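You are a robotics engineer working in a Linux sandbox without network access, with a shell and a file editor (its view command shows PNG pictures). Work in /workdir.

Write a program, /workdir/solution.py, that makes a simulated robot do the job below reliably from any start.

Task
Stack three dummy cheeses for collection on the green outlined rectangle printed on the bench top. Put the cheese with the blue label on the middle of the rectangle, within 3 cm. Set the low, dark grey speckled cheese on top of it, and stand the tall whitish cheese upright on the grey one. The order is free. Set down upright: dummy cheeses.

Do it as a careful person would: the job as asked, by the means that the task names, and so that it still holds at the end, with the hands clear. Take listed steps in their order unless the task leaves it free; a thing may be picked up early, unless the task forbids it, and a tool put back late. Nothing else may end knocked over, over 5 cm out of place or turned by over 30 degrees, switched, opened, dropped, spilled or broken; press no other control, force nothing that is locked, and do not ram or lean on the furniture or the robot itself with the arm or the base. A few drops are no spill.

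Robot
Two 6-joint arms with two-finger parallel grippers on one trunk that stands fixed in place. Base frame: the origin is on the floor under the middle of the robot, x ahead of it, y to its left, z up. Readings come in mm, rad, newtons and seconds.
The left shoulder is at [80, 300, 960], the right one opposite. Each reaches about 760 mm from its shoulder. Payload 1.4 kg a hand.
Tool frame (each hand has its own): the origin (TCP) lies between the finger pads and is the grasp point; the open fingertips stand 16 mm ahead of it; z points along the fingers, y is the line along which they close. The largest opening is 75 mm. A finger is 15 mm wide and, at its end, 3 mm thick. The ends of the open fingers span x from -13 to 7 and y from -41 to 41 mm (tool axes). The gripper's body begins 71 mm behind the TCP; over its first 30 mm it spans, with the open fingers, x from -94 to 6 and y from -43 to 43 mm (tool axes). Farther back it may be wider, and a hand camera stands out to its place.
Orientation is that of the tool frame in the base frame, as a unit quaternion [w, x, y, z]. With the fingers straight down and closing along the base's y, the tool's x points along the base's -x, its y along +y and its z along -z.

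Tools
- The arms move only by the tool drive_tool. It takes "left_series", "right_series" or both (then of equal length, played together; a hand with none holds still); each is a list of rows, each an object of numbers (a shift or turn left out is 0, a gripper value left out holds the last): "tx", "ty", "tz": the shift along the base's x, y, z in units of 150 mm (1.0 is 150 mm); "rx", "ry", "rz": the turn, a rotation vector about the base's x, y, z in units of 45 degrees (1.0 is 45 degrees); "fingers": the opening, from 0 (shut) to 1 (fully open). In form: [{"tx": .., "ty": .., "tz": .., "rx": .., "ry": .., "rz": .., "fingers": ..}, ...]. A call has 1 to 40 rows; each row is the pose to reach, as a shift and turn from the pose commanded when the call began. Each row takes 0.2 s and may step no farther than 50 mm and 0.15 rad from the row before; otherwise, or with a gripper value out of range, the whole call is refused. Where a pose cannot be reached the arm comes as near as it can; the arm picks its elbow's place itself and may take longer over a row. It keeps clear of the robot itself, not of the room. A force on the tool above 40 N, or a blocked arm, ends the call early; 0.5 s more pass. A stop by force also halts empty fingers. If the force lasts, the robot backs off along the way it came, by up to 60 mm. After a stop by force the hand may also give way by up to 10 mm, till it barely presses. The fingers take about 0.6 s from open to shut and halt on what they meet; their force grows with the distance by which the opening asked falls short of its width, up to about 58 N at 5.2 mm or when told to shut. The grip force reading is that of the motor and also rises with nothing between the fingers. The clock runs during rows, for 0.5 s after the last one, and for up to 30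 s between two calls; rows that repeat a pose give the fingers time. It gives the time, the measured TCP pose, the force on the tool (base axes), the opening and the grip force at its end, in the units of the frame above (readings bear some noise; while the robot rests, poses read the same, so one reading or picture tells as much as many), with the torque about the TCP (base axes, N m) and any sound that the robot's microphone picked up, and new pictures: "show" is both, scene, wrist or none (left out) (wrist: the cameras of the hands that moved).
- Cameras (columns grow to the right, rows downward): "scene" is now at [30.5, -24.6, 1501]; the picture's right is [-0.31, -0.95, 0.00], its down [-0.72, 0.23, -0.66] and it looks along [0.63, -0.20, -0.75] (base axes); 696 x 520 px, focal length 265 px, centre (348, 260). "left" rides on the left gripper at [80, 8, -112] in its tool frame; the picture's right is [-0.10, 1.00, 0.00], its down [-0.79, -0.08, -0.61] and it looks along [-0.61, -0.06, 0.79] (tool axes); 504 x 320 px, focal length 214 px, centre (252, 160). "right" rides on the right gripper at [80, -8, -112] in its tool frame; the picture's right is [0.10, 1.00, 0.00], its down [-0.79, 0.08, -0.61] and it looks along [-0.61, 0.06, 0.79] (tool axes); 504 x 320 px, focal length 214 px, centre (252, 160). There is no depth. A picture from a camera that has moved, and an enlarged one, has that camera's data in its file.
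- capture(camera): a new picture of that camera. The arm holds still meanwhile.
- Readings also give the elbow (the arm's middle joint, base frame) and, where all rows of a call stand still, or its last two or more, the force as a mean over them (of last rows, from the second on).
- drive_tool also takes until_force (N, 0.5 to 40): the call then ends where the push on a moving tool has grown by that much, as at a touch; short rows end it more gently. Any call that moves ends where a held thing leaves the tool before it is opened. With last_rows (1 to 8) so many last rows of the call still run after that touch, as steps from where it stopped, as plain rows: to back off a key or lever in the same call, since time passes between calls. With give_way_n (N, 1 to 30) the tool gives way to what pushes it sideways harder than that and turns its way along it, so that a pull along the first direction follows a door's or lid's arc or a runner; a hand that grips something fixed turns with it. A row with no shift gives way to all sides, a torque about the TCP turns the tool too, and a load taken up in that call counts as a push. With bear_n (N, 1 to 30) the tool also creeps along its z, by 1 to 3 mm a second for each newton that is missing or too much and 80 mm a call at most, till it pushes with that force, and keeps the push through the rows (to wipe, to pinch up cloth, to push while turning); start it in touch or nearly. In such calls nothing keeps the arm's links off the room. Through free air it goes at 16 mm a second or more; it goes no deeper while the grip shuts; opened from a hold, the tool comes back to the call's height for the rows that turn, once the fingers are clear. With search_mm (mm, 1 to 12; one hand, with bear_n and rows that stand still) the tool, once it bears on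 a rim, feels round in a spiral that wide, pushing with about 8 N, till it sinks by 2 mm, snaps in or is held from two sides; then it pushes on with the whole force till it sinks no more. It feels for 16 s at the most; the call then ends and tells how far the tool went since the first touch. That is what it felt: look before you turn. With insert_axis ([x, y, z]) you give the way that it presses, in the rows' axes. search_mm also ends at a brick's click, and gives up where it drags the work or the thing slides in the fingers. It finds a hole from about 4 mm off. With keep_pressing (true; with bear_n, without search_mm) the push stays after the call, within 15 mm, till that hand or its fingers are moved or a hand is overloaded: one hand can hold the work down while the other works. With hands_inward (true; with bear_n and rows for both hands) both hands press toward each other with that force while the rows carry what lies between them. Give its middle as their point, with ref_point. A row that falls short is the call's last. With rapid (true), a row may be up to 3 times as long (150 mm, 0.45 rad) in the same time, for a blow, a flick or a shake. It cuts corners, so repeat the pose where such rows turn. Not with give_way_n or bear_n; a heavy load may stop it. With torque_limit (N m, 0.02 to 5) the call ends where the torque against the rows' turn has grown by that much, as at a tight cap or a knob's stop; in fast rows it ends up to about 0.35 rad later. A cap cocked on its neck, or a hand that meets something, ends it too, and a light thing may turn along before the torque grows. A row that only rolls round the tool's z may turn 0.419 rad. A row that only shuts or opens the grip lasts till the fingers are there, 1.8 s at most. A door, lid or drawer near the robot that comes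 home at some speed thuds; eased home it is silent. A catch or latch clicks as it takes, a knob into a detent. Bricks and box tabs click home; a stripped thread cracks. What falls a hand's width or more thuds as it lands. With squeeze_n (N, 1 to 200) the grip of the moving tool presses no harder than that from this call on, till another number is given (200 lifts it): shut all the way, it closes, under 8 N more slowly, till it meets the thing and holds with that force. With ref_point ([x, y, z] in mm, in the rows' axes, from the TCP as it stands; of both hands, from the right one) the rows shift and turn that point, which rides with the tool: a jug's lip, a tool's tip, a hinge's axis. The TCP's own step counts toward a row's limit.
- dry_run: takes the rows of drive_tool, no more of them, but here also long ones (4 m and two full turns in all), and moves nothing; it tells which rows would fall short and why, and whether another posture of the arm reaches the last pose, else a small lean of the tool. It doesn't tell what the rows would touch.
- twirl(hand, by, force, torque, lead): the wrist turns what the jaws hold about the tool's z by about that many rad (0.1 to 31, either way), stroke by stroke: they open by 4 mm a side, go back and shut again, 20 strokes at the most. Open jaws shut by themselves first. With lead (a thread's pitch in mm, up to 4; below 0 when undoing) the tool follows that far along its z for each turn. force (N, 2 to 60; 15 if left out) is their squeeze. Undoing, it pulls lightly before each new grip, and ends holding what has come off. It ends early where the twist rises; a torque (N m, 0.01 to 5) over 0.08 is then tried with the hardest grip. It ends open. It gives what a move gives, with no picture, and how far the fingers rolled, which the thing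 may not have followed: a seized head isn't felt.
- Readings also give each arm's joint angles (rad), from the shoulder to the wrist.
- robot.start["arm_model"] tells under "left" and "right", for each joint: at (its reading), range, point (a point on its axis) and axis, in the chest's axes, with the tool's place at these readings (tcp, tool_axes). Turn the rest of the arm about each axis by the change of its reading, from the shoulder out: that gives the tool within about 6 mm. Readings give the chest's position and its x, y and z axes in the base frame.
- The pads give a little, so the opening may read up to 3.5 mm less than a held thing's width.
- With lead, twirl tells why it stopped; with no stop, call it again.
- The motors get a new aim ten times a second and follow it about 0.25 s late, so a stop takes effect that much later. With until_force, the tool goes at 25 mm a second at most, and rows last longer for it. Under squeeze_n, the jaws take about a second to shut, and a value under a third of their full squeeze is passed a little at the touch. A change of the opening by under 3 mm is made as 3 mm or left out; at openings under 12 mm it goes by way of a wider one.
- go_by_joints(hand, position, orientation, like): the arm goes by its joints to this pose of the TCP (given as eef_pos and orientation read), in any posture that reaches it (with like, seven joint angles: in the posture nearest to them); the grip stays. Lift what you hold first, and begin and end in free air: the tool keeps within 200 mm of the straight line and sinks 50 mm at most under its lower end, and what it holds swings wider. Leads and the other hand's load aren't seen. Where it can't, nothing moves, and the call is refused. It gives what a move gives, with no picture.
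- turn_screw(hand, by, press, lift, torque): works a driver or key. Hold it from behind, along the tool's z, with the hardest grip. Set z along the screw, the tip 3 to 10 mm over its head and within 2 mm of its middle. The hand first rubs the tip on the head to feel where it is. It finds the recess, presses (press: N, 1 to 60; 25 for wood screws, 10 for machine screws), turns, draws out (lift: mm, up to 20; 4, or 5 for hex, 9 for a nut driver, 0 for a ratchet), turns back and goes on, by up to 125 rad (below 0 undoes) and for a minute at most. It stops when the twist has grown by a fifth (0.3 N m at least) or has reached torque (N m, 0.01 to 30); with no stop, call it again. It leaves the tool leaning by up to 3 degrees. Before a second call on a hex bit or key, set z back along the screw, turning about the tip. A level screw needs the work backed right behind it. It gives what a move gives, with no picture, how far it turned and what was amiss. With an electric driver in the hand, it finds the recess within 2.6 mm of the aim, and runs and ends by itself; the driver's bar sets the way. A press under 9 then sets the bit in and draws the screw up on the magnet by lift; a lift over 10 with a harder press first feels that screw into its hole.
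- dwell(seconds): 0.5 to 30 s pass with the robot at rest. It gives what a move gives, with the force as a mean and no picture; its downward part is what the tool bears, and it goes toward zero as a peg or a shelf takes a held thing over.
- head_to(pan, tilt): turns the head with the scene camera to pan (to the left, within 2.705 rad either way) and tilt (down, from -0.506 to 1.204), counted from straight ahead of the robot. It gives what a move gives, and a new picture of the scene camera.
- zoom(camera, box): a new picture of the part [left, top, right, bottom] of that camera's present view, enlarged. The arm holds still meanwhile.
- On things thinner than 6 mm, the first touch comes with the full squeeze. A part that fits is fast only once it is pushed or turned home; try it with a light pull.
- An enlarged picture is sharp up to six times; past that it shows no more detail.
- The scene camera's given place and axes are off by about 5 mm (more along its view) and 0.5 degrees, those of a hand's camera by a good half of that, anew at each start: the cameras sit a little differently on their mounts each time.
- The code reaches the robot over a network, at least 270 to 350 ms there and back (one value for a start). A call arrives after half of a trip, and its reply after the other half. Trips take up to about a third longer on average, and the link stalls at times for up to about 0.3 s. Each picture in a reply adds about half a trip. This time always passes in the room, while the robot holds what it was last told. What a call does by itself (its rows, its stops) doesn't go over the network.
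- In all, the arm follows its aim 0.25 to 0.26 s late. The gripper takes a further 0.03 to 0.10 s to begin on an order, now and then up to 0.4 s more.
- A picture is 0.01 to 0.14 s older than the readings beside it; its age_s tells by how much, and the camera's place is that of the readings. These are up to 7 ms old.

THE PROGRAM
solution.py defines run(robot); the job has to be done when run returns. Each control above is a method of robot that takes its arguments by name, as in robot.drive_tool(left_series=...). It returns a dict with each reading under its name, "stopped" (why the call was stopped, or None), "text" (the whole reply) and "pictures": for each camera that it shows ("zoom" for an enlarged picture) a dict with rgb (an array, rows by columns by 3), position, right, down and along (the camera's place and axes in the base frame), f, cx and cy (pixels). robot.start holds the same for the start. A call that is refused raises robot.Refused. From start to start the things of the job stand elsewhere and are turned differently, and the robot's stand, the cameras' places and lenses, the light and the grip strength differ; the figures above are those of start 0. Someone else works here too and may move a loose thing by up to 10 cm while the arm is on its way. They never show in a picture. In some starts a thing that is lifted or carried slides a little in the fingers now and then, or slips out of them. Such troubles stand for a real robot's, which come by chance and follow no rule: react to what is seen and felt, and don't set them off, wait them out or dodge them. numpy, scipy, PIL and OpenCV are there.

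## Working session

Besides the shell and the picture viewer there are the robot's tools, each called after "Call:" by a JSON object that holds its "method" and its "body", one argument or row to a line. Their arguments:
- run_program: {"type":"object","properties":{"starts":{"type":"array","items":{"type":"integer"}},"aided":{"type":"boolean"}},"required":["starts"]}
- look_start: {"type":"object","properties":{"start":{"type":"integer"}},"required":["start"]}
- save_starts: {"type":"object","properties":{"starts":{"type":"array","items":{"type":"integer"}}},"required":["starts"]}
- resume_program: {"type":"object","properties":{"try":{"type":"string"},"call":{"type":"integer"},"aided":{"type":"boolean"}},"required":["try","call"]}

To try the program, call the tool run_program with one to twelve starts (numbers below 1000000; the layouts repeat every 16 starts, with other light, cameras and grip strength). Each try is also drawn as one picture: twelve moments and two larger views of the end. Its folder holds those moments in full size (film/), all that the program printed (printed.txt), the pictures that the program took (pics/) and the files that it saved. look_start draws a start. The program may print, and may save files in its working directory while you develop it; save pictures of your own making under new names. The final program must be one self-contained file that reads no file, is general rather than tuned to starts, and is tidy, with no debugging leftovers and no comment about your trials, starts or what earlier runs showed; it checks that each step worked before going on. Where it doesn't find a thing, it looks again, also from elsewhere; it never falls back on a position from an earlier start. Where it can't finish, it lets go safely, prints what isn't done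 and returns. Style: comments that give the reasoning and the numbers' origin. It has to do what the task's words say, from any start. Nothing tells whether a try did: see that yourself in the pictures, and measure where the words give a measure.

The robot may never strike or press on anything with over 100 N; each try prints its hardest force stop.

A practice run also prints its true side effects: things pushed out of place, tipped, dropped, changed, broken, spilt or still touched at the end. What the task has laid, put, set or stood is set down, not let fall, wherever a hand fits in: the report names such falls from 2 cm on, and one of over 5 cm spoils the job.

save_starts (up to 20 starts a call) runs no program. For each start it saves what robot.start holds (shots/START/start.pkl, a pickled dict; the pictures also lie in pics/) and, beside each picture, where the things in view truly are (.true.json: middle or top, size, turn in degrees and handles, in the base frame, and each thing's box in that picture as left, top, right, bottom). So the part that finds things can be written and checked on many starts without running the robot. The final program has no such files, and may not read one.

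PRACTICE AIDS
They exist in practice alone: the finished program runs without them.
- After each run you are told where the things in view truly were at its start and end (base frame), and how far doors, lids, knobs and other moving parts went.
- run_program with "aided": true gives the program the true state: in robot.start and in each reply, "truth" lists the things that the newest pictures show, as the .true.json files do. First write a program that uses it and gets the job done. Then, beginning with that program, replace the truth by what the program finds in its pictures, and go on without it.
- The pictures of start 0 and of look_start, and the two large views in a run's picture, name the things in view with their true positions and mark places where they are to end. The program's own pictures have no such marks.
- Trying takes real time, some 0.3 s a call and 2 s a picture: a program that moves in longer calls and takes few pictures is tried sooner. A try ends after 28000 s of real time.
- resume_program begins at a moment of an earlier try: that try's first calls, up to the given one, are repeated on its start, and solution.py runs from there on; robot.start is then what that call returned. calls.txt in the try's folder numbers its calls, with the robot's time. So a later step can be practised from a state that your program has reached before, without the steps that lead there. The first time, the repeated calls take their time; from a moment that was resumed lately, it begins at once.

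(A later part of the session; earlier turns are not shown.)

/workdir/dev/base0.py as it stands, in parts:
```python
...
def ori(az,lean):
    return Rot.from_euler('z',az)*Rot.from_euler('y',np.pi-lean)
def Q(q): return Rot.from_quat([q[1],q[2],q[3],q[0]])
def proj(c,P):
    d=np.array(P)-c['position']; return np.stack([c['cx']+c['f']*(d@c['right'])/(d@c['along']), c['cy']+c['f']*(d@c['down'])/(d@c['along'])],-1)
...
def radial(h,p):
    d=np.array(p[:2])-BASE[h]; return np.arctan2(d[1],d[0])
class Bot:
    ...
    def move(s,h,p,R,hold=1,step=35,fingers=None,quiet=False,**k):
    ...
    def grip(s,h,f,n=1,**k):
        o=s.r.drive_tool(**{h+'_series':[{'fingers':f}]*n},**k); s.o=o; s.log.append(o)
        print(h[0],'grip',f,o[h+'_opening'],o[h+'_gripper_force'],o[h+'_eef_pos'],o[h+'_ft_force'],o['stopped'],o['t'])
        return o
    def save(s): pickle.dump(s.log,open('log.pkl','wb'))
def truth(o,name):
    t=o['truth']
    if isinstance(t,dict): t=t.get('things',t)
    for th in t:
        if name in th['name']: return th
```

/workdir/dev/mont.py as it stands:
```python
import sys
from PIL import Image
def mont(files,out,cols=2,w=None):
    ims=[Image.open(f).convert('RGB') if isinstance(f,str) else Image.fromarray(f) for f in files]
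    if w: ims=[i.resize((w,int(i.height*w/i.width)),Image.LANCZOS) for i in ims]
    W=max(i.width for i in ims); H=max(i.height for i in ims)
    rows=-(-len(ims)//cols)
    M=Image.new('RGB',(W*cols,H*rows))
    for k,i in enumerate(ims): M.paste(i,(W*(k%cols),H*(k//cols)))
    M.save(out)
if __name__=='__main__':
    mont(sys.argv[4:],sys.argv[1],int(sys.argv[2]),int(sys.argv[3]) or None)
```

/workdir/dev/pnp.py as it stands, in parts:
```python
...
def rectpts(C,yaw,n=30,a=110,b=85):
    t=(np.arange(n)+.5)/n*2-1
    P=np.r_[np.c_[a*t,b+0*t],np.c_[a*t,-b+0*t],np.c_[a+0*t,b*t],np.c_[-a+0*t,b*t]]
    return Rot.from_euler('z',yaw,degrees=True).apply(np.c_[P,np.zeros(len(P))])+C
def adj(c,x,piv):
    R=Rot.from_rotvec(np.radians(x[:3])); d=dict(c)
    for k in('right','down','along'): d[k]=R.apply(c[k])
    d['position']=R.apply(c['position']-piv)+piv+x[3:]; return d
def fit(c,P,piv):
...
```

View /workdir/pics/a.png

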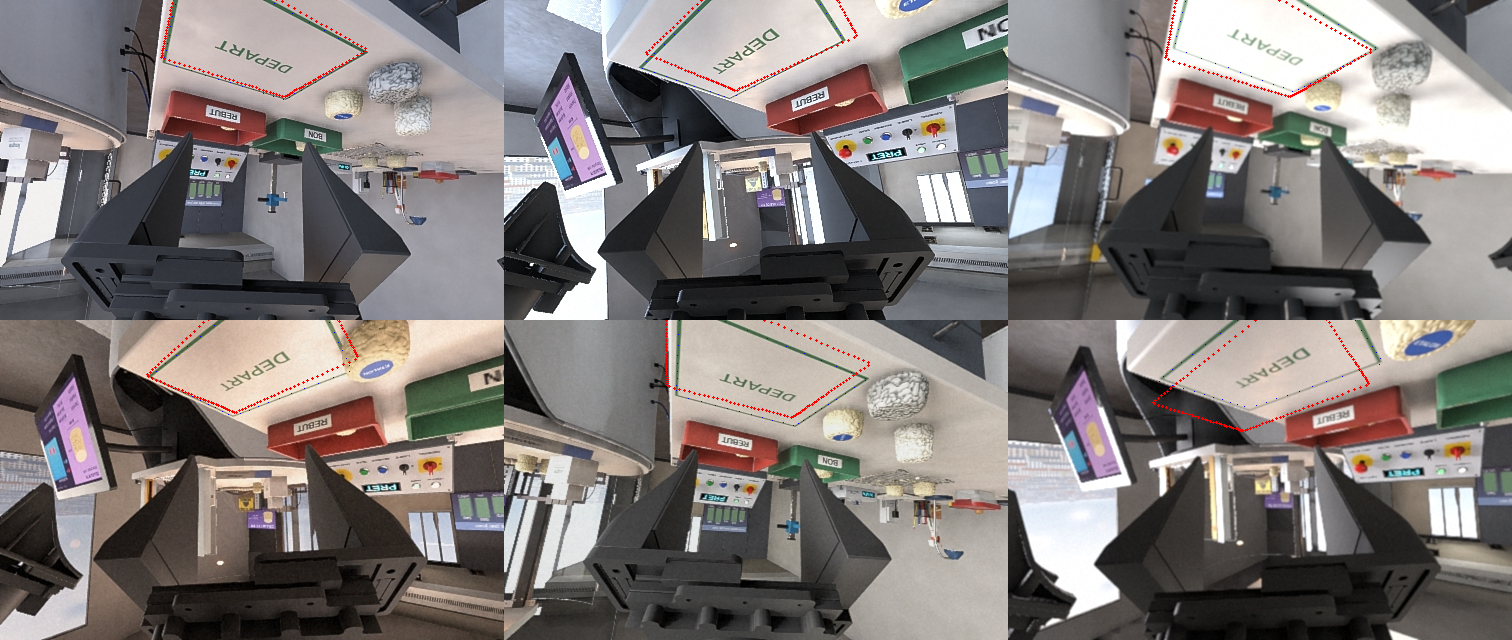

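```bash
cd /workdir/dev; cat > pnp2.py <<'E'
from pnp import *
import json
# subpixel line points, then least squares
def linepts(c,P,rad=5):
    im=cv2.GaussianBlur(np.log(c['rgb'][...,0].astype(np.float32)+10),(0,0),.6)
    uv=proj(c,P); n=len(P)//4; out=[]
    for s in range(4):
        U=uv[s*n:(s+1)*n]; t=U[n//2+1]-U[n//2]; t/=np.linalg.norm(t); nn=np.array([-t[1],t[0]])
        for i,u in enumerate(U):
            if i<2 or i>n-3 or not(8<u[0]<im.shape[1]-8 and 8<u[1]<im.shape[0]-8): continue
            k=np.arange(-rad,rad+.1,.25); q=u+k[:,None]*nn-.5
            v=np.exp(ndi.map_coordinates(im,[q[:,1],q[:,0]],order=1)); 
            if abs(v[0]-v[-1])>12: continue
            w=np.clip(np.linspace(v[0],v[-1],len(v))-v,0,None); w=np.clip(w-.3*w.max(),0,None)
            if w.max()<10: continue
            out.append((s*n+i,*(u+nn*(w@k)/w.sum()),*nn))
    return np.array(out)
if __name__=='__main__':
  for s in range(16):
    d=pickle.load(open(f'../shots/{s}/start.pkl','rb')); c=d['pictures']['scene']
    g=[t for t in json.load(open(f'../shots/{s}/pics/000_scene.true.json'))['things'] if 'green' in t['name']][0]
    C=np.array(g['top']); P=rectpts(C,g['yaw'],a=108,b=83)
    im=c['rgb'].astype(np.float32); S=cv2.GaussianBlur(cv2.morphologyEx(im[...,1]-im[...,0],cv2.MORPH_TOPHAT,np.ones((5,5),np.uint8)),(0,0),1)
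    def sc(x):
        uv=proj(c,P+[x[0],x[1],0])-.5; return -ndi.map_coordinates(S,[uv[:,1],uv[:,0]],order=1).mean()
    x=min(((a,b) for a in range(-30,31,2) for b in range(-30,31,2)),key=sc)
    M=linepts(c,P+[*x,0],3.5)
    def f(y):
        uv=proj(c,rectpts(C+[y[0],y[1],0],g['yaw']+y[2],a=y[3],b=y[4]))[M[:,0].astype(int)]
        return ((uv-M[:,1:3])*M[:,3:]).sum(1)
    r=least_squares(f,[*x,0,108,83],loss='soft_l1',f_scale=.3)
    w=d['pictures']['right']; R=Q(d['right_orientation'])
    print(s,r.x.round(1),r.fun.std().round(2),'wrist f',w['f'],d['pictures']['left']['f'],R.inv().apply(w['position']-d['right_eef_pos']).round(),R.inv().apply(w['along']).round(2))
  for s in (4,5,7,10):
    L=pickle.load(open(f'../runs/003_start{s}/log.pkl','rb'))
    g=truth(L[0],'green'); P=rectpts(np.array(g['top']),g['yaw'],a=108,b=83)
    for o in [o for o in L[1:] if 'right' in o['pictures']][4:6]:
        c=o['pictures']['right']; p=np.array(o['right_eef_pos']); x,q=fit(c,P,p); M=linepts(adj(c,x,p),P)
        def f(y):
            uv=proj(adj(c,y[:6],p),P)[M[:,0].astype(int)]; cc=np.array([c['cx'],c['cy']]); e=(uv-cc)/c['f']
            if len(y)>6: uv=cc+c['f']*e*(1+y[6]*(e**2).sum(1))[:,None]
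            return ((uv-M[:,1:3])*M[:,3:]).sum(1)
        r=least_squares(f,x,loss='soft_l1',f_scale=.3); r2=least_squares(f,[*x,0],loss='soft_l1',f_scale=.3)
        print(s,r.x.round(1),np.abs(r.fun).mean().round(3),r2.x[:6].round(1),r2.x[6].round(3),np.abs(r2.fun).mean().round(3))
E
python3 pnp2.py
```

```text
0 [ 6.600e+00 -4.332e+02  1.000e-01  5.417e+02  7.900e+01] 0.04 wrist f 213.6 213.6 [  79.   -7. -111.] [-0.61  0.06  0.79]
1 [ 7.6 41.8 -0.2 64.9 80.6] 0.06 wrist f 213.6 213.6 [  79.   -7. -111.] [-0.61  0.06  0.79]
2 [  -1.4 -110.8   -0.5  214.4   80.6] 0.06 wrist f 213.6 213.6 [  81.   -9. -111.] [-0.61  0.06  0.79]
3 [ 0.5 76.5 -2.  23.5 80. ] 0.16 wrist f 213.6 213.6 [  82.   -7. -111.] [-0.61  0.06  0.79]
4 [-3.800e+00 -1.486e+02  2.000e-01  2.490e+02  7.990e+01] 0.04 wrist f 213.6 213.6 [  82.   -9. -111.] [-0.61  0.06  0.79]
5 [ 92.6 -72.5   0.2 182.8 181.7] 0.08 wrist f 213.6 213.6 [  81.   -7. -111.] [-0.61  0.06  0.79]
6 [ 5.5000e+00 -1.0374e+03  1.0000e-01  1.1323e+03  8.0900e+01] 0.08 wrist f 213.6 213.6 [  79.   -7. -111.] [-0.61  0.06  0.79]
7 [ 2.200e+00 -5.800e+00  1.000e-01  1.099e+02  7.850e+01] 0.09 wrist f 213.6 213.6 [  80.   -6. -111.] [-0.61  0.06  0.79]
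8 [  0.6  17.2  -0.2 110.8  78.7] 0.08 wrist f 213.6 213.6 [  79.   -7. -111.] [-0.61  0.06  0.79]
9 [-2.500e+00 -1.716e+02 -1.000e-01  2.756e+02  8.000e+01] 0.09 wrist f 213.6 213.6 [  80.   -9. -111.] [-0.61  0.06  0.79]
10 [  0.1 -11.8  -0.3  94.4  79.6] 0.03 wrist f 213.6 213.6 [  81.   -7. -111.] [-0.61  0.06  0.79]
11 [  10.8 -388.3    0.   496.5   82. ] 0.04 wrist f 213.6 213.6 [  81.   -9. -111.] [-0.61  0.06  0.79]
12 [   -6.2 -1315.5     0.   1419.2    77.8] 0.1 wrist f 213.6 213.6 [  79.   -9. -111.] [-0.61  0.06  0.79]
13 [12.8 25.8  1.1 70.9 80.2] 0.09 wrist f 213.6 213.6 [  79.   -7. -111.] [-0.61  0.06  0.79]
14 [  2.5   5.7  -0.6 104.   79. ] 0.04 wrist f 213.6 213.6 [  81.   -7. -111.] [-0.61  0.06  0.79]
15 [  4.6  97.  -10.    5.4  81.8] 0.07 wrist f 213.6 213.6 [  80.   -6. -111.] [-0.61  0.06  0.79]
4 [-0.1  0.5 -0.8 -4.6 -1.2 -1.9] 0.048 [-0.1  0.5 -0.8 -4.9 -1.4 -1.9] 0.004 0.047
4 [-0.3  0.3 -0.9 -6.4 -0.5 -1.2] 0.051 [-0.3  0.3 -0.9 -6.1 -0.3 -1.3] -0.007 0.05
5 [-1.1 -1.9  0.7 -4.3 -8.1  8.8] 0.019 [-1.1 -1.9  0.7 -4.6 -8.3  8.8] 0.003 0.018
5 [-0.9 -2.2  1.1 -5.2 -5.5  8.3] 0.039 [-0.9 -2.2  1.1 -4.9 -5.3  8.2] -0.006 0.039
7 [ -2.    0.9  -0.8 -14.8  -5.6  -2.4] 0.052 [ -2.    0.9  -0.8 -14.7  -5.5  -2.4] -0.002 0.053
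7 [ -2.3   0.7  -0.7 -16.1  -5.2   3.1] 0.043 [ -2.3   0.7  -0.7 -15.9  -5.    3. ] -0.005 0.042
10 [  0.7  -1.7  -1.7 -15.2  -3.5   9.6] 0.042 [  0.7  -1.6  -1.7 -15.   -3.4   9.6] -0.002 0.043
10 [  0.2  -2.   -1.7 -14.   -1.9  10.1] 0.032 [  0.2  -2.   -1.7 -14.   -1.9  10.1] -0.001 0.032
```

```bash
cd /workdir/dev; cat > t1.py <<'E'
from pnp2 import *
L=pickle.load(open('../runs/002_start0/log.pkl','rb')); c=L[0]['pictures']['zoom']
C=np.array([515,-115,930.])
def bp(c,uv,z):
    d=c['along']+(uv[0]-c['cx'])/c['f']*c['right']+(uv[1]-c['cy'])/c['f']*c['down']; return c['position']+d*(z-c['position'][2])/d[2]
K=np.array([bp(c,u,930) for u in [(337,167),(598,108),(668,254),(376,331)]]); print(K.round(1))
x=K.mean(0)-C
M=linepts(c,rectpts(C+x,-90,a=105,b=80),8)
def f(y):
    uv=proj(c,rectpts(C+[y[0],y[1],0],-90+y[2],a=y[3],b=y[4]))[M[:,0].astype(int)]
    return ((uv-M[:,1:3])*M[:,3:]).sum(1)
r=least_squares(f,[x[0],x[1],0,105,80],loss='soft_l1',f_scale=.3); print(r.x,r.fun.std(),len(M))
def f(y):
    uv=proj(adj(c,y[:6],C),rectpts(C,-90,a=105,b=y[6]))[M[:,0].astype(int)]
    return ((uv-M[:,1:3])*M[:,3:]).sum(1)
r=least_squares(f,[0,0,0,0,0,0,80],loss='soft_l1',f_scale=.3); print(r.x,r.fun.std(),len(M))
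print('edge',bp(c,(0,478),930),bp(c,(690,295),930),bp(c,(557,0),930))
E
python3 t1.py; cd ..; cat dev/base0.py - > solution.py <<'E'
def run(robot):
    b=Bot(robot); s=robot.start
    C=np.array(truth(s,'green')['top']); B=np.array(truth(s,'blue')['centre'])
    D=np.radians; h='right'
    p=np.array(s[h+'_eef_pos']); p[2]=985
    b.move(h,p,ori(0,0),quiet=True)
    az=radial(h,C); u=np.array([np.cos(az),np.sin(az),0])
    b.move(h,[400,p[1],1060],ori(0,D(35)),quiet=True)
    p=C-160*u+[0,0,130]; R=ori(az,D(40))
    b.move(h,p,R,show='wrist')
    for i in range(3): b.move(h,p,R)
    b.grip(h,0,show='wrist'); b.grip(h,1)
    for d in ([0,4,0],[0,4,-4],[4,4,-4]):
        for i in range(3): b.move(h,p+d,R)
    print('camera touch')
    R=ori(az,D(60)); p=C+60*u+[0,0,80]
    b.move(h,p,R); b.move(h,p,R,show='wrist')
    for z in range(60,14,-5):
        o=b.move(h,C+60*u+[0,0,z],R,hold=2)
        if o[h+'_ft_force'][2]>9: break
    b.move(h,p,R)
    b.save()
E
```

```text
[[ 601.1   -5.8  930. ]
 [ 601.9 -216.1  930. ]
 [ 444.1 -216.6  930. ]
 [ 442.6   -7.7  930. ]]
[  7.18834499   3.93985625   0.37363567 104.73091966  79.64725662] 0.5651454973592999 76
[-4.87011939e-02  1.47927813e-01 -4.14991103e-01 -8.29272154e+00
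 -3.68838624e+00  1.31299103e+00  7.96501784e+01] 0.5671250657674413 76
edge [406.63035117 225.6999607  930.        ] [ 405.89806273 -218.21031021  930.        ] [ 746.28088413 -224.77298989  930.        ]
```

Call:
{"method": "run_program", "body": {
  "starts": [4],
  "aided": true
}}

```text
start 4: the program ran to its end; ended at 45 s after 30 calls; force stops 0; side effects: none; picture: runs/004_start4/film.png
truly, at the start (base frame, mm): blue-labelled dummy cheese middle [579.0, 113.0, 948.0], turned 90.0 degrees; green pick-up mark top [565.0, -65.0, 930.0], turned -90.0 degrees; ash grey dummy cheese middle [495.0, 110.0, 947.0], turned -90.0 degrees; tall white dummy cheese middle [528.0, 223.0, 959.0], turned -161.0 degrees; top right drawer middle [629.0, 105.0, 798.0], slid to 0.0 (shut 0.0, open 380.0); second right drawer middle [629.0, 105.0, 649.0], slid to 0.0 (shut 0.0, open 380.0)
truly, at the end (base frame, mm): blue-labelled dummy cheese middle [579.0, 113.0, 948.0], turned 90.0 degrees; green pick-up mark top [565.0, -65.0, 930.0], turned -90.0 degrees; ash grey dummy cheese middle [495.0, 110.0, 947.0], turned -90.0 degrees; tall white dummy cheese middle [528.0, 223.0, 959.0], turned -161.0 degrees; reject tray middle [800.0, -50.0, 955.0], turned -90.0 degrees; undersized dummy cheese middle [800.0, -10.0, 947.0], turned -90.0 degrees; top right drawer middle [629.0, 105.0, 798.0], slid to 0.0 (shut 0.0, open 380.0); pass tray middle [800.0, 190.0, 955.0], turned -90.0 degrees; round dummy cheese middle [810.0, 235.0, 954.0], turned -90.0 degrees; second right drawer middle [629.0, 105.0, 649.0], slid to 0.0 (shut 0.0, open 380.0); suction cup middle [980.0, 160.0, 949.0], turned -90.0 degrees; suction cup middle [960.0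, 240.0, 949.0], turned -90.0 degrees
truly, parts that move: top right drawer slides from 0 (shut) to 380 (open) mm: 0 at the start, 0 to 0 on the way, 0 at the end; second right drawer slides from 0 (shut) to 380 (open) mm: 0 at the start, 0 to 0 on the way, 0 at the end
r [ 420. -133. 1060.] [-1.9 -4.6 -1.6] [-0.3  0.2 -0.7] [-2.8, -2.2, -2.8] None 5.8
r [ 420. -133. 1060.] [0.5 1.3 0.7] [-0.  -0.4 -0.1] [-5.3, -3.0, -3.9] None 7.3
r [ 420. -133. 1060.] [1.  1.  0.9] [-0.  -0.4  0.1] [-3.4, -1.7, -2.9] None 8.5
r [ 420. -133. 1060.] [-0.   1.2  0.6] [0.3 0.1 0.2] [-2.4, -0.6, -3.0] None 9.8
r grip 0 0.0 38.6 [419.9, -131.2, 1060.7] [-1.4, 0.4, -0.5] None 11.3
r grip 1 74.8 0.1 [420.0, -131.3, 1060.8] [-2.0, -0.5, -1.3] None 12.9
r [ 420. -129. 1060.] [-0.3 -1.2  0.5] [0.1 0.  0.1] [-2.1, -1.9, -1.1] None 14.1
r [ 420. -129. 1060.] [-1.   0.4  0.5] [0.2 0.  0.2] [-2.1, -2.0, -0.3] None 15.4
r [ 420. -129. 1060.] [-0.1  0.3 -1.7] [-0.4  0.2 -0.1] [-2.6, -2.0, -2.5] None 16.7
r [ 420. -129. 1056.] [2.6 1.4 3.3] [ 0.1 -0.4 -0.1] [0.8, 0.8, 1.7] None 18.0
r [ 420. -129. 1056.] [ 0.6 -0.1 -2.5] [-0.1  0.4 -0.2] [1.3, 0.8, 2.5] None 19.2
r [ 420. -129. 1056.] [ 0.4  0.2 -2.5] [-0.2  0.3 -0. ] [0.7, 0.3, -0.3] None 20.5
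r [ 424. -129. 1056.] [-2.6  0.2 -1.1] [-0.1  0.1  0.2] [-3.4, -0.5, -3.5] None 21.7
r [ 424. -129. 1056.] [-0.3 -0.7  3.2] [ 0.1 -0.5  0.3] [-4.7, -0.5, -2.5] None 23.0
r [ 424. -129. 1056.] [ 0.4 -0.3  1.4] [ 0.2 -0.1 -0.1] [-3.8, -0.9, -2.1] None 24.3
camera touch
r [ 619.  -40. 1010.] [-1.7  2.9  0. ] [-0.1  0.5 -0.3] [-5.7, -2.9, -1.7] None 27.0
r [ 619.  -40. 1010.] [3.2 1.  3.6] [ 0.3 -0.7  0.2] [1.4, 0.8, 1.4] None 28.2
r [619. -40. 990.] [ 0.2 -2.  -0.7] [-0.1  0.3  0.1] [0.5, 1.1, 0.6] None 29.9
r [619. -40. 985.] [ 0.  -1.2  0.8] [-0.1  0.1  0.1] [1.2, 0.5, 1.4] None 31.4
r [619. -40. 980.] [ 0.6 -0.2  1.3] [ 0.1 -0.4 -0.3] [1.4, 0.9, 1.8] None 32.8
r [619. -40. 975.] [-0.4 -0.6  0.6] [ 0.1 -0.3 -0.3] [0.1, 0.0, 1.4] None 34.3
r [619. -40. 970.] [-0.4  0.1 -0.1] [0.  0.3 0.1] [-3.2, -1.5, 0.8] None 35.7
r [619. -40. 965.] [1.  0.9 2.4] [ 0.2 -0.3 -0.1] [0.2, -0.2, 2.3] None 37.2
r [619. -40. 960.] [-0.9  0.3 -2.1] [-0.   0.2  0.2] [-5.7, -3.2, 1.0] None 38.8
r [619. -40. 955.] [ 0.  -0.4  3.1] [0.1 0.1 0. ] [0.0, -0.2, 2.5] None 40.2
r [619. -40. 950.] [ 0.1 -0.3  7.9] [0.1 0.1 0. ] [3.3, 1.2, 7.8] None 41.7
r [619. -40. 945.] [-0.6  0.4 14. ] [ 0.4 -0.7  0. ] [3.2, 1.5, 11.6] None 43.2
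r [ 619.  -40. 1010.] [ -0.3  -0.3 -30.9] [-0.7  1.1  0. ] [-6.0, -1.9, -1.2] None 44.7
```

```bash
cd /workdir/dev; cat > t2.py <<'E'
from pnp2 import *
L=pickle.load(open('../runs/004_start4/log.pkl','rb'))
os_=[o for o in L[1:] if 'right' in o['pictures']][:2]
ims=[]
for o in os_:
    c=o['pictures']['right']; R=Q(o['right_orientation']); p=np.array(o['right_eef_pos'])
    im=cv2.resize((255*(c['rgb']/255.)**.6).astype(np.uint8),None,fx=2,fy=2,interpolation=cv2.INTER_CUBIC)
    w=o['right_opening']/2
    for t in ([0,0,0],[0,w,0],[0,-w,0],[7,w,16],[7,-w,16]):
        cv2.circle(im,tuple(int(2*a) for a in proj(c,p+R.apply(t))),3,(255,0,0),-1)
    ims.append(im[200:,:900]); print(R.inv().apply(c['position']-p),R.inv().apply([c['right'],c['down'],c['along']]).round(3))
mont(ims,'../pics/a.png',1)
E
python3 t2.py
```

```text
[  82.17007355   -7.48997666 -111.96481261] [[ 0.095  0.995  0.001]
 [-0.787  0.075 -0.613]
 [-0.61   0.057  0.79 ]]
[  81.55798672   -7.2711671  -112.28007362] [[ 0.096  0.995  0.001]
 [-0.787  0.076 -0.612]
 [-0.609  0.058  0.791]]
```

View /workdir/pics/a.png

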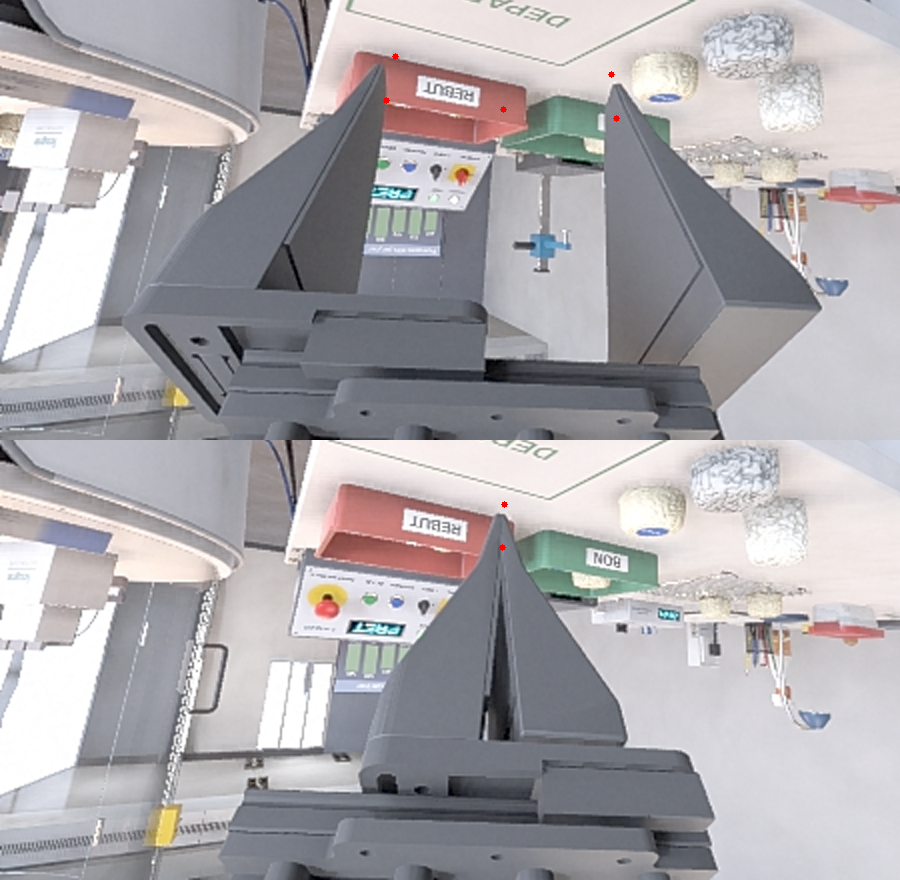

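```bash
cd /workdir/dev; mkdir -p src; cat > src/a_view.py <<'E'
import itertools

import cv2
import numpy as np
from scipy import ndimage
from scipy.optimize import least_squares
from scipy.spatial.transform import Rotation

UP = np.array([0.0, 0.0, 1.0])


# ---------------------------------------------------------------- pictures

def turn(vector):
    """The matrix (or matrices) of a rotation vector (or several)."""
    return Rotation.from_rotvec(vector).as_matrix()


def heading(angle):
    """The level unit vector at an angle from the base's x."""
    return np.stack([np.cos(angle), np.sin(angle), np.zeros_like(angle)], -1)


def unit(vectors):
    return vectors / np.maximum(np.linalg.norm(vectors, axis=-1, keepdims=True), 1e-9)


def grid(*axes):
    """All combinations of the given values, one to a row."""
    return np.array(list(itertools.product(*axes)), float)


def blur(image, sigma):
    return cv2.GaussianBlur(image, (0, 0), max(sigma, 0.3))


def disc(width):
    return cv2.getStructuringElement(cv2.MORPH_ELLIPSE, (max(3, int(width) | 1),) * 2)


def sample(image, pixels, outside=0.0):
    """A one-channel image's values at (column, row) places."""
    return ndimage.map_coordinates(image, [pixels[..., 1], pixels[..., 0]], order=1, cval=outside)


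class View:
    """A picture with its pinhole camera."""

    def __init__(self, picture):
        self.rgb = np.asarray(picture["rgb"], np.float32)
        self.at = np.array(picture["position"], float)
        self.axes = np.array([picture["right"], picture["down"], picture["along"]], float)
        self.f = picture["f"]
        # The camera's centre counts from the picture's edge, arrays from a pixel's middle.
        self.centre = np.array([picture["cx"], picture["cy"]]) - 0.5

    def correct(self, rotation, pivot, shift=0.0):
        """Turn the camera about a point, then shift it."""
        self.at = pivot + rotation @ (self.at - pivot) + shift
        self.axes = self.axes @ rotation.T
        return self

    def pixel(self, points):
        seen = (points - self.at) @ self.axes.T
        return self.centre + self.f * seen[..., :2] / np.maximum(seen[..., 2:], 1.0)

    def ray(self, pixels):
        flat = (np.asarray(pixels) - self.centre) / self.f
        return flat @ self.axes[:2] + self.axes[2]

    def on_level(self, pixels, height):
        ray = self.ray(pixels)
        return self.at + ray * (height - self.at[2]) / ray[..., 2:]

    def scale(self, point):
        """Pixels to the millimetre at a point."""
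        return self.f / max((point - self.at) @ self.axes[2], 1.0)

    def holds(self, pixels, border=2):
        return np.all((pixels > border) & (pixels < np.array(self.rgb.shape[1::-1]) - 1 - border), -1)


# ----------------------------------------------------------- the rectangle

# The printed outline measures 210 x 160 mm between the middles of its 4 mm lines.
# Being flat and of known size, it is also the gauge for the bench's height and the hands' errors.
MARK_HALF = np.array([105.0, 80.0])
MARK_LINE = 4.0


def outline_samples(count=24):
    """Points on the outline, clear of its corners, and the line's direction at each."""
    corners = np.c_[MARK_HALF * [(1, 1), (-1, 1), (-1, -1), (1, -1)], np.zeros(4)]
    sides = np.roll(corners, -1, 0) - corners
    points = corners[:, None] + np.linspace(0.06, 0.94, count)[:, None] * sides[:, None]
    return points.reshape(-1, 3), np.repeat(unit(sides), count, 0)


OUTLINE, OUTLINE_WAY = outline_samples()


def green_ink(view, scale):
    """How much each pixel looks like a thin green line on a pale, plain ground (0 to 1)."""
    light = np.log(blur(view.rgb, 0.6) + 10)
    ground = cv2.morphologyEx(light, cv2.MORPH_CLOSE, disc(2 * MARK_LINE * scale + 5))
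    red, green, _ = np.moveaxis(ground - light, -1, 0)
    # Green ink takes about a third more of the red than of the green; grey lines take both alike.
    ink = np.minimum(red, 4 * blur(red - green, 0.8))
    pale = (ground.min(-1) > np.log(90)) & (np.ptp(ground, axis=-1) < 0.35)
    return np.tanh(3 * np.maximum(ink, 0)) * pale


def fit_outline(view, ink, rotation, middle):
    """Pull a guessed pose of the rectangle onto the ink: (share of it on ink, rotation, middle)."""
    width = max(MARK_LINE * view.scale(middle), 2.5)
    share = 0.0
    for span in (3.0, 2.0, 1.4, 1.4):
        points = OUTLINE @ rotation.T
        pixels = view.pixel(middle + points)
        across = unit(view.pixel(middle + points + OUTLINE_WAY @ rotation.T) - pixels)[:, ::-1] * [1, -1]
        steps = np.linspace(-span * width, span * width, 41)
        profile = sample(ink, pixels[:, None] + steps[:, None] * across[:, None])
        found = (profile.max(1) > 0.2) & view.holds(pixels, width)
        if found.sum() < 20:
            return 0.0, rotation, middle
        weight = np.maximum(profile - 0.5 * profile.max(1, keepdims=True), 0)[found]
        lines = pixels[found] + across[found] * (weight @ steps / weight.sum(1))[:, None]

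        def misses(change):
            moved = view.pixel(middle + change[3:] + points[found] @ turn(change[:3]).T)
            # The small pull toward no change only matters where whole sides are hidden.
            return np.r_[((moved - lines) * across[found]).sum(1), 10 * change[:3], 0.03 * change[3:]]

        fit = least_squares(misses, np.zeros(6), loss="cauchy", f_scale=0.1 * span * width,
                            x_scale=[0.01] * 3 + [1] * 3)
        rotation, middle = turn(fit.x[:3]) @ rotation, middle + fit.x[3:]
        share = np.sum(np.abs(fit.fun[:-6]) < 0.25 * width) / len(OUTLINE)
    return share, rotation, middle


def search_outline(view):
    """Find the rectangle anywhere within the arms' reach in a head picture, as fit_outline gives it."""
    ink = green_ink(view, view.f / 800)
    cell = 4.0
    xs, ys = np.arange(100, 950, cell), np.arange(-750, 750, cell)
    guesses = []
    # Work benches are about this high; the fit then gets the height from the outline's size.
    for height in (870, 900, 930, 960, 990):
        places = np.stack([*np.meshgrid(xs, ys, indexing="ij"), np.full((len(xs), len(ys)), height)], -1)
        plan = blur(sample(ink, view.pixel(places)), 1.0)
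        for yaw in np.radians(np.arange(0, 180, 4)):
            stencil = np.zeros((71, 71), np.float32)
            cells = np.rint((OUTLINE @ turn(yaw * UP).T)[:, :2] / cell).astype(int) + 35
            stencil[cells[:, 0], cells[:, 1]] = 1
            match = cv2.filter2D(plan, -1, stencil, borderType=cv2.BORDER_CONSTANT)
            guesses.append((match.max(), yaw, places.reshape(-1, 3)[match.argmax()]))
    guesses.sort(key=lambda guess: -guess[0])
    return max((fit_outline(view, ink, turn(yaw * UP), middle) for _, yaw, middle in guesses[:4]),
               key=lambda fit: fit[0])


def sight_outline(view, rotation, middle, tcp):
    """Find the rectangle in a hand's picture, which may be off by some degrees about the TCP."""
    ink = green_ink(view, 1.5 * view.scale(middle))
    errors = grid(*[np.radians(np.arange(-9, 10, 1.5))] * 3, *[(-8, 0, 8)] * 3)
    turns = turn(errors[:, :3])
    middles = tcp + turns @ (middle - tcp) + errors[:, 3:]
    points = middles[:, None] + OUTLINE[::3] @ np.swapaxes(turns @ rotation, 1, 2)
    match = sample(blur(cv2.dilate(ink, disc(5)), 2.0), view.pixel(points)).sum(1)
    return max((fit_outline(view, ink, turns[i] @ rotation, middles[i]) for i in np.argsort(-match)[:40:4]),
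               key=lambda fit: fit[0])

E
cat > t3.py <<'E'
exec(open('src/a_view.py').read())
import pickle, json, time
from base0 import truth,Q
for s in range(16):
    d=pickle.load(open(f'../shots/{s}/start.pkl','rb')); v=View(d['pictures']['scene'])
    g=[t for t in json.load(open(f'../shots/{s}/pics/000_scene.true.json'))['things'] if 'green' in t['name']][0]
    t=time.time(); sh,R,m=search_outline(v)
    print(s,round(sh,2),(m-g['top']).round(1),np.degrees(R[:2,2]).round(1),round(time.time()-t,1),end=' | ')
for s in (4,5,7,10):
    L=pickle.load(open(f'../runs/003_start{s}/log.pkl','rb'))
    g=truth(L[0],'green'); Rm=turn(np.radians(g['yaw'])*UP); C=np.array(g['top']); print('\nstart',s)
    for o in L[1:]:
        for h,c in o['pictures'].items():
            p=np.array(o[h+'_eef_pos']); 
            if np.linalg.norm((p-C)[:2])<110 or p[2]>1075: continue
            sh,R,m=sight_outline(View(c),Rm,C,p)
            G=Rm@R.T
            print(' ',h[0],p.round(),round(sh,2),Rotation.from_matrix(G).as_rotvec(degrees=True).round(1),(C+G@(p-m)-p).round(1))
# finger outline
L=pickle.load(open('../runs/004_start4/log.pkl','rb'))
o=[o for o in L[1:] if 'right' in o['pictures']][0]; v=View(o['pictures']['right']); R=Q(o['right_orientation']).as_matrix(); p=np.array(o['right_eef_pos'])
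v.correct(R.T,p,-p)
def bp(uv,ax,val):
    r=v.ray(np.array([uv[0]/2-.25,(uv[1]+200)/2-.25])); return (v.at+r*(val-v.at[ax])/r[ax]).round(1)
print([bp(u,0,7) for u in [(620,86),(640,118),(665,155),(700,192),(760,250),(820,308)]])
print([bp(u,0,7) for u in [(375,66),(350,95),(320,127),(270,167),(210,225)]])
print([bp(u,1,37.5) for u in [(609,92),(607,120),(606,250),(607,340)]],[bp(u,1,-38) for u in [(384,72),(382,110),(372,190),(360,290)]])
E
python3 t3.py
```

```text
0 0.3 [284.  127.1  85. ] [2.7 0.2] 1.2 | 1 0.8 [5.3 1.6 2.2] [-0.2 -0.1] 1.2 | 2 1.0 [-4.  -1.1  2.8] [-0.2 -0.6] 1.1 | 3 0.92 [-0.8 -6.8  1.7] [-0.  0.] 1.1 | 4 0.93 [-5.3 -4.8  1.8] [0.3 0.4] 1.1 | 5 0.26 [140.6 239.   99.4] [1.8 0.7] 1.1 | 6 0.74 [-2.6 -9.6  8.5] [-0.2  0.9] 1.0 | 7 0.99 [10.  -0.9 -7.9] [ 0.2 -0. ] 1.0 | 8 0.94 [ 9.1  8.6 -9.2] [ 0.1 -0.5] 1.0 | 9 0.88 [-4.8 -0.7  2.4] [ 0.2 -0.1] 1.0 | 10 0.88 [ 3.2 -2.4 -3.5] [-0.1 -0.1] 1.0 | 11 0.88 [ 0.4  3.5 11.3] [-0.3 -0.2] 1.1 | 12 0.81 [-1.1 -1.6 -4.1] [ 0.2 -0.2] 1.1 | 13 0.83 [14.4 -7.7 -1.9] [-0.3  0.5] 1.0 | 14 1.0 [ 6.4  3.9 -6. ] [-0.4 -0.5] 1.0 | 15 0.85 [2.5 0.2 2. ] [-0.1 -0.4] 1.0 | 
start 4
  r [ 460. -114. 1042.] 0.95 [-0.1  0.7 -0.8] [ 4.   1.7 -5.2]
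  r [ 424. -129. 1057.] 0.83 [-0.1  0.7 -0.7] [ 3.9  2.1 -5.8]
  r [ 418. -133. 1061.] 0.99 [-0.3  0.6 -0.8] [ 2.3  2.8 -5.8]
  l [ 470.    5. 1034.] 0.77 [ 3.5 -0.8  0.3] [ 3.5  1.6 -7.7]
  l [ 437.   28. 1053.] 0.62 [ 3.4 -0.9  0. ] [ 2.4 -0.1 -7.7]
  l [ 434.   29. 1066.] 0.84 [ 3.4 -1.1 -0.4] [ 2.1  2.  -6.4]

start 5
  r [ 459. -115. 1043.] 0.88 [-1.1 -1.9  0.8] [ 3.4 -3.7  4.5]
  r [ 424. -129. 1059.] 0.68 [-1.  -1.6  0.8] [ 4.7 -4.4  4.6]
  r [ 419. -133. 1063.] 0.96 [-0.8 -1.9  1.2] [ 3.6 -2.1  3.2]
  l [ 469.    3. 1034.] 0.5 [-1.2  1.8  1.5] [ 1.6  1.5 -7.3]
  l [ 437.   27. 1055.] 0.45 [-1.6  4.7  1.2] [-7.1  8.8 11. ]
  l [ 434.   30. 1062.] 0.46 [-2.4  4.9  1.2] [-2.4 12.2 12.4]

start 7
  r [ 505. -152. 1043.] 0.9 [-2.   1.2 -0.9] [-6.1 -2.7 -5.8]
  r [ 465. -165. 1054.] 0.82 [-2.   1.1 -0.8] [-6.3 -2.8 -5.7]
  r [ 461. -165. 1064.] 0.79 [-2.1  1.  -0.5] [-6.4 -3.4 -2. ]
  l [ 521.  -44. 1046.] 0.4 [-3.8 -1.4 -0.3] [-8.2 -6.1 20.9]
  l [ 486.  -20. 1044.] 0.52 [-7.9  6.6 -4.2] [-29.   34.9  65.1]

start 10
  r [ 460. -114. 1041.] 0.94 [ 0.7 -1.3 -1.7] [-6.4  0.4  5.6]
  r [ 425. -130. 1060.] 0.95 [ 0.7 -1.4 -1.7] [-6.3 -0.2  5.8]
  r [ 418. -134. 1061.] 0.98 [ 0.2 -1.7 -1.6] [-5.2  1.6  5.6]
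  l [ 470.    5. 1041.] 0.52 [0.9 2.8 0.1] [-12.2  11.9   4.4]
  l [ 436.   28. 1052.] 0.54 [-0.1  4.2 -0.9] [-49.   41.9  47.9]
  l [ 434.   30. 1066.] 0.54 [-0.2  4.7 -0.7] [-11.1  22.4  23.2]
[array([ 7. , 39. ,  8.7]), array([ 7. , 41.4, -8.6]), array([  7. ,  44.2, -25. ]), array([  7. ,  49.2, -38.2]), array([  7. ,  56.8, -54.8]), array([  7. ,  62.7, -67.8])]
[array([  7. , -42.5,   8.8]), array([  7. , -45.7,  -8.4]), array([  7. , -49.2, -23.8]), array([  7. , -55.5, -39.5]), array([  7. , -60.1, -56.7])]
[array([ 1.4, 37.5, 13.2]), array([-6.4, 37.5,  7. ]), array([-34.5,  37.5, -26.9]), array([-50.2,  37.5, -48.7])] [array([  9.2, -38. ,   2.1]), array([ -0.9, -38. ,  -4.2]), array([-17. , -38. , -23.1]), array([-35.9, -38. , -44.6])]
```

```bash
cd /workdir/dev; cat > t4.py <<'E'
exec(open('src/a_view.py').read())
import pickle
from mont import mont
ims=[]
def add(v,sc,box):
    ink=green_ink(v,sc); l,t,r,b=box
    a=np.vstack([v.rgb[t:b,l:r],np.repeat(ink[t:b,l:r,None]*255,3,2)]).astype(np.uint8); ims.append(cv2.resize(a,(480,400),interpolation=cv2.INTER_NEAREST))
for s,box in ((0,(250,225,394,285+0)),(5,(290,250,434,310))):
    v=View(pickle.load(open(f'../shots/{s}/start.pkl','rb'))['pictures']['scene']); add(v,v.f/800,box)
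for s in (4,5,7,10):
    L=pickle.load(open(f'../runs/003_start{s}/log.pkl','rb'))
    o=[o for o in L[1:] if 'left' in o['pictures']][4 if s!=7 else 1]; add(View(o['pictures']['left']),1.,(90,0,430,141))
mont(ims,'../pics/a.png',3)
E
python3 t4.py
```

```text
(no output)
```

View /workdir/pics/a.png

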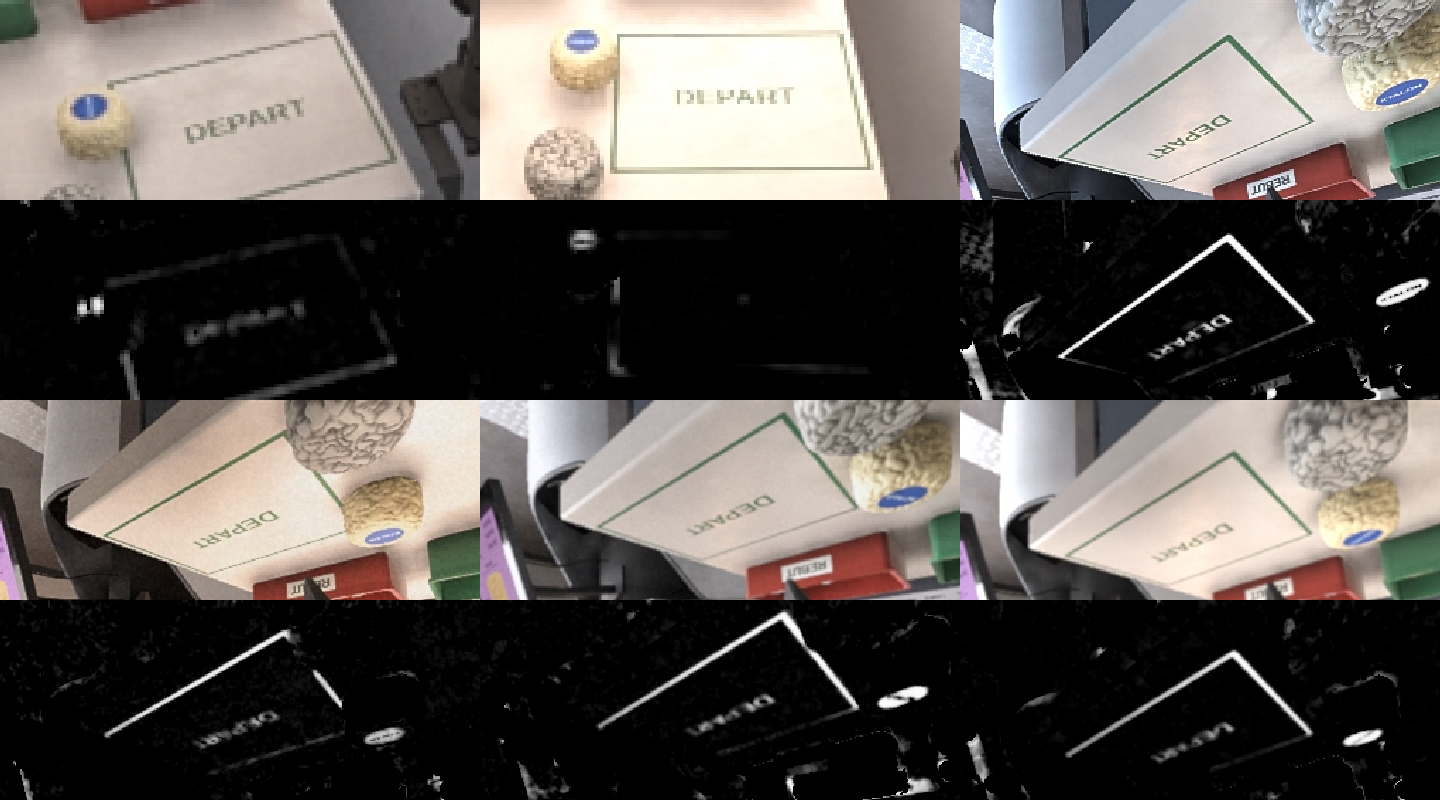

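```bash
cd /workdir/dev; cat > t5.py <<'E'
exec(open('src/a_view.py').read())
import pickle
from base0 import Q
from mont import mont
F=np.array([(-34,39,-27),(-20,38.5,-10),(-6,38,6),(0,38,13),(3,41,15),(7,43.5,-8.5),(7,46.7,-24.4),(7,52.3,-38.8),(7,58.5,-55.7)],float)
def toolview(o,h):
    v=View(o['pictures'][h]); R=Q(o[h+'_orientation']).as_matrix(); p=np.array(o[h+'_eef_pos']); return v.correct(R.T,p,-p)
def pts(F):
    t=np.linspace(.1,.9,4)[:,None,None]
    P=(F[:-1]+t*np.diff(F,axis=0)).reshape(-1,3); W=np.tile(unit(np.diff(F,axis=0)),(4,1))
    return np.r_[P,P*[1,-1,1]],np.r_[W,-W*[1,-1,1]]
def score(v,L,F,S):
    P,W=pts(F); n=unit(v.pixel(P+W)-v.pixel(P))[:,::-1]*[1,-1]
    px=v.pixel(P+S[:,None])
    return np.tanh(2*(sample(L,px+1.2*n)-sample(L,px-1.2*n))).mean(1)
def fit(v,L,F,s=None):
    best=np.zeros(3) if s is None else s
    for step,k in ((1,8),(.25,4))[s is not None:]:
        S=best+grid(*[np.arange(-k,k+1)*step]*3); sc=score(v,L,F,S); best=S[sc.argmax()]
    return best,sc.max()
data=[]
for s in (4,5,7,10):
    Lg=pickle.load(open(f'../runs/003_start{s}/log.pkl','rb'))
    for h in ('right','left'):
        for o in Lg:
            if h in o['pictures']:
                v=toolview(o,h); data.append([s,h,v,np.log(blur(v.rgb.max(-1),.7)+20),None])
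for s in range(16):
    o=pickle.load(open(f'../shots/{s}/start.pkl','rb'))
    for h in ('right','left'):
        v=toolview(o,h); data.append([100+s,h,v,np.log(blur(v.rgb.max(-1),.7)+20),None])
for it in range(3):
    for d in data: d[4]=fit(d[2],d[3],F)[0]
    m=np.median([d[4] for d in data if d[0]>=100],0); m[1]=0; print('mean',m)
    F+=m
    for d in data: d[4]=d[4]-m
    for i in range(len(F)):
      for ax in ((1,0) if i in(3,4) else (1,)):
        def tot(dl):
            G=F.copy(); G[i,ax]+=dl; return sum(score(d[2],d[3],G,d[4][None])[0] for d in data)
        F[i,ax]+=max(np.arange(-1.5,1.6,.25),key=tot)
print(F.round(1).tolist())
import collections
R=collections.defaultdict(list)
for d in data: b,q=fit(d[2],d[3],F); d[4]=b; R[d[0],d[1]].append([*b,q])
for k,r in R.items():
    if k[0]<100: print(k,np.median(r,0).round(2),np.std(r,0).round(2))
A=np.array([r[0] for k,r in R.items() if k[0]>=100]); print(A.mean(0),A.std(0),A.min(0),A.max(0))
E
python3 t5.py
```

```text
mean [0.125 0.    6.875]
mean [-0.25  0.   -0.25]
mean [0.625 0.    0.125]
[[-33.5, 38.5, -20.2], [-19.5, 37.8, -3.2], [-5.5, 37.5, 12.8], [3.5, 39.2, 19.8], [3.2, 41.8, 21.8], [7.5, 42.5, -1.8], [7.5, 46.4, -17.6], [7.5, 53.0, -32.0], [7.5, 59.8, -49.0]]
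(4, 'right') [ 1.   -1.75 -7.    0.69] [0.21 0.23 0.76 0.06]
(4, 'left') [-0.75 -0.5  -6.    0.62] [0.28 0.21 0.75 0.12]
(5, 'right') [ 2.    7.   -1.75  0.74] [0.22 0.17 0.44 0.03]
(5, 'left') [ 2.   -0.75 -2.75  0.63] [1.03 0.49 2.13 0.1 ]
(7, 'right') [-4.75 -1.75  3.    0.56] [0.33 0.16 0.91 0.07]
(7, 'left') [ 3.25 -1.   -5.    0.61] [0.11 0.11 0.59 0.09]
(10, 'right') [-2.5   1.25  3.    0.82] [0.18 0.14 0.38 0.03]
(10, 'left') [-4.    1.5   3.5   0.62] [0.26 0.17 1.02 0.08]
[ 0.1171875  -0.1796875  -0.8515625   0.56080941] [3.20460141 2.3337155  3.32007352 0.13562156] [-7.5        -4.75       -9.          0.16064696] [7.25       7.         5.25       0.86547399]
```

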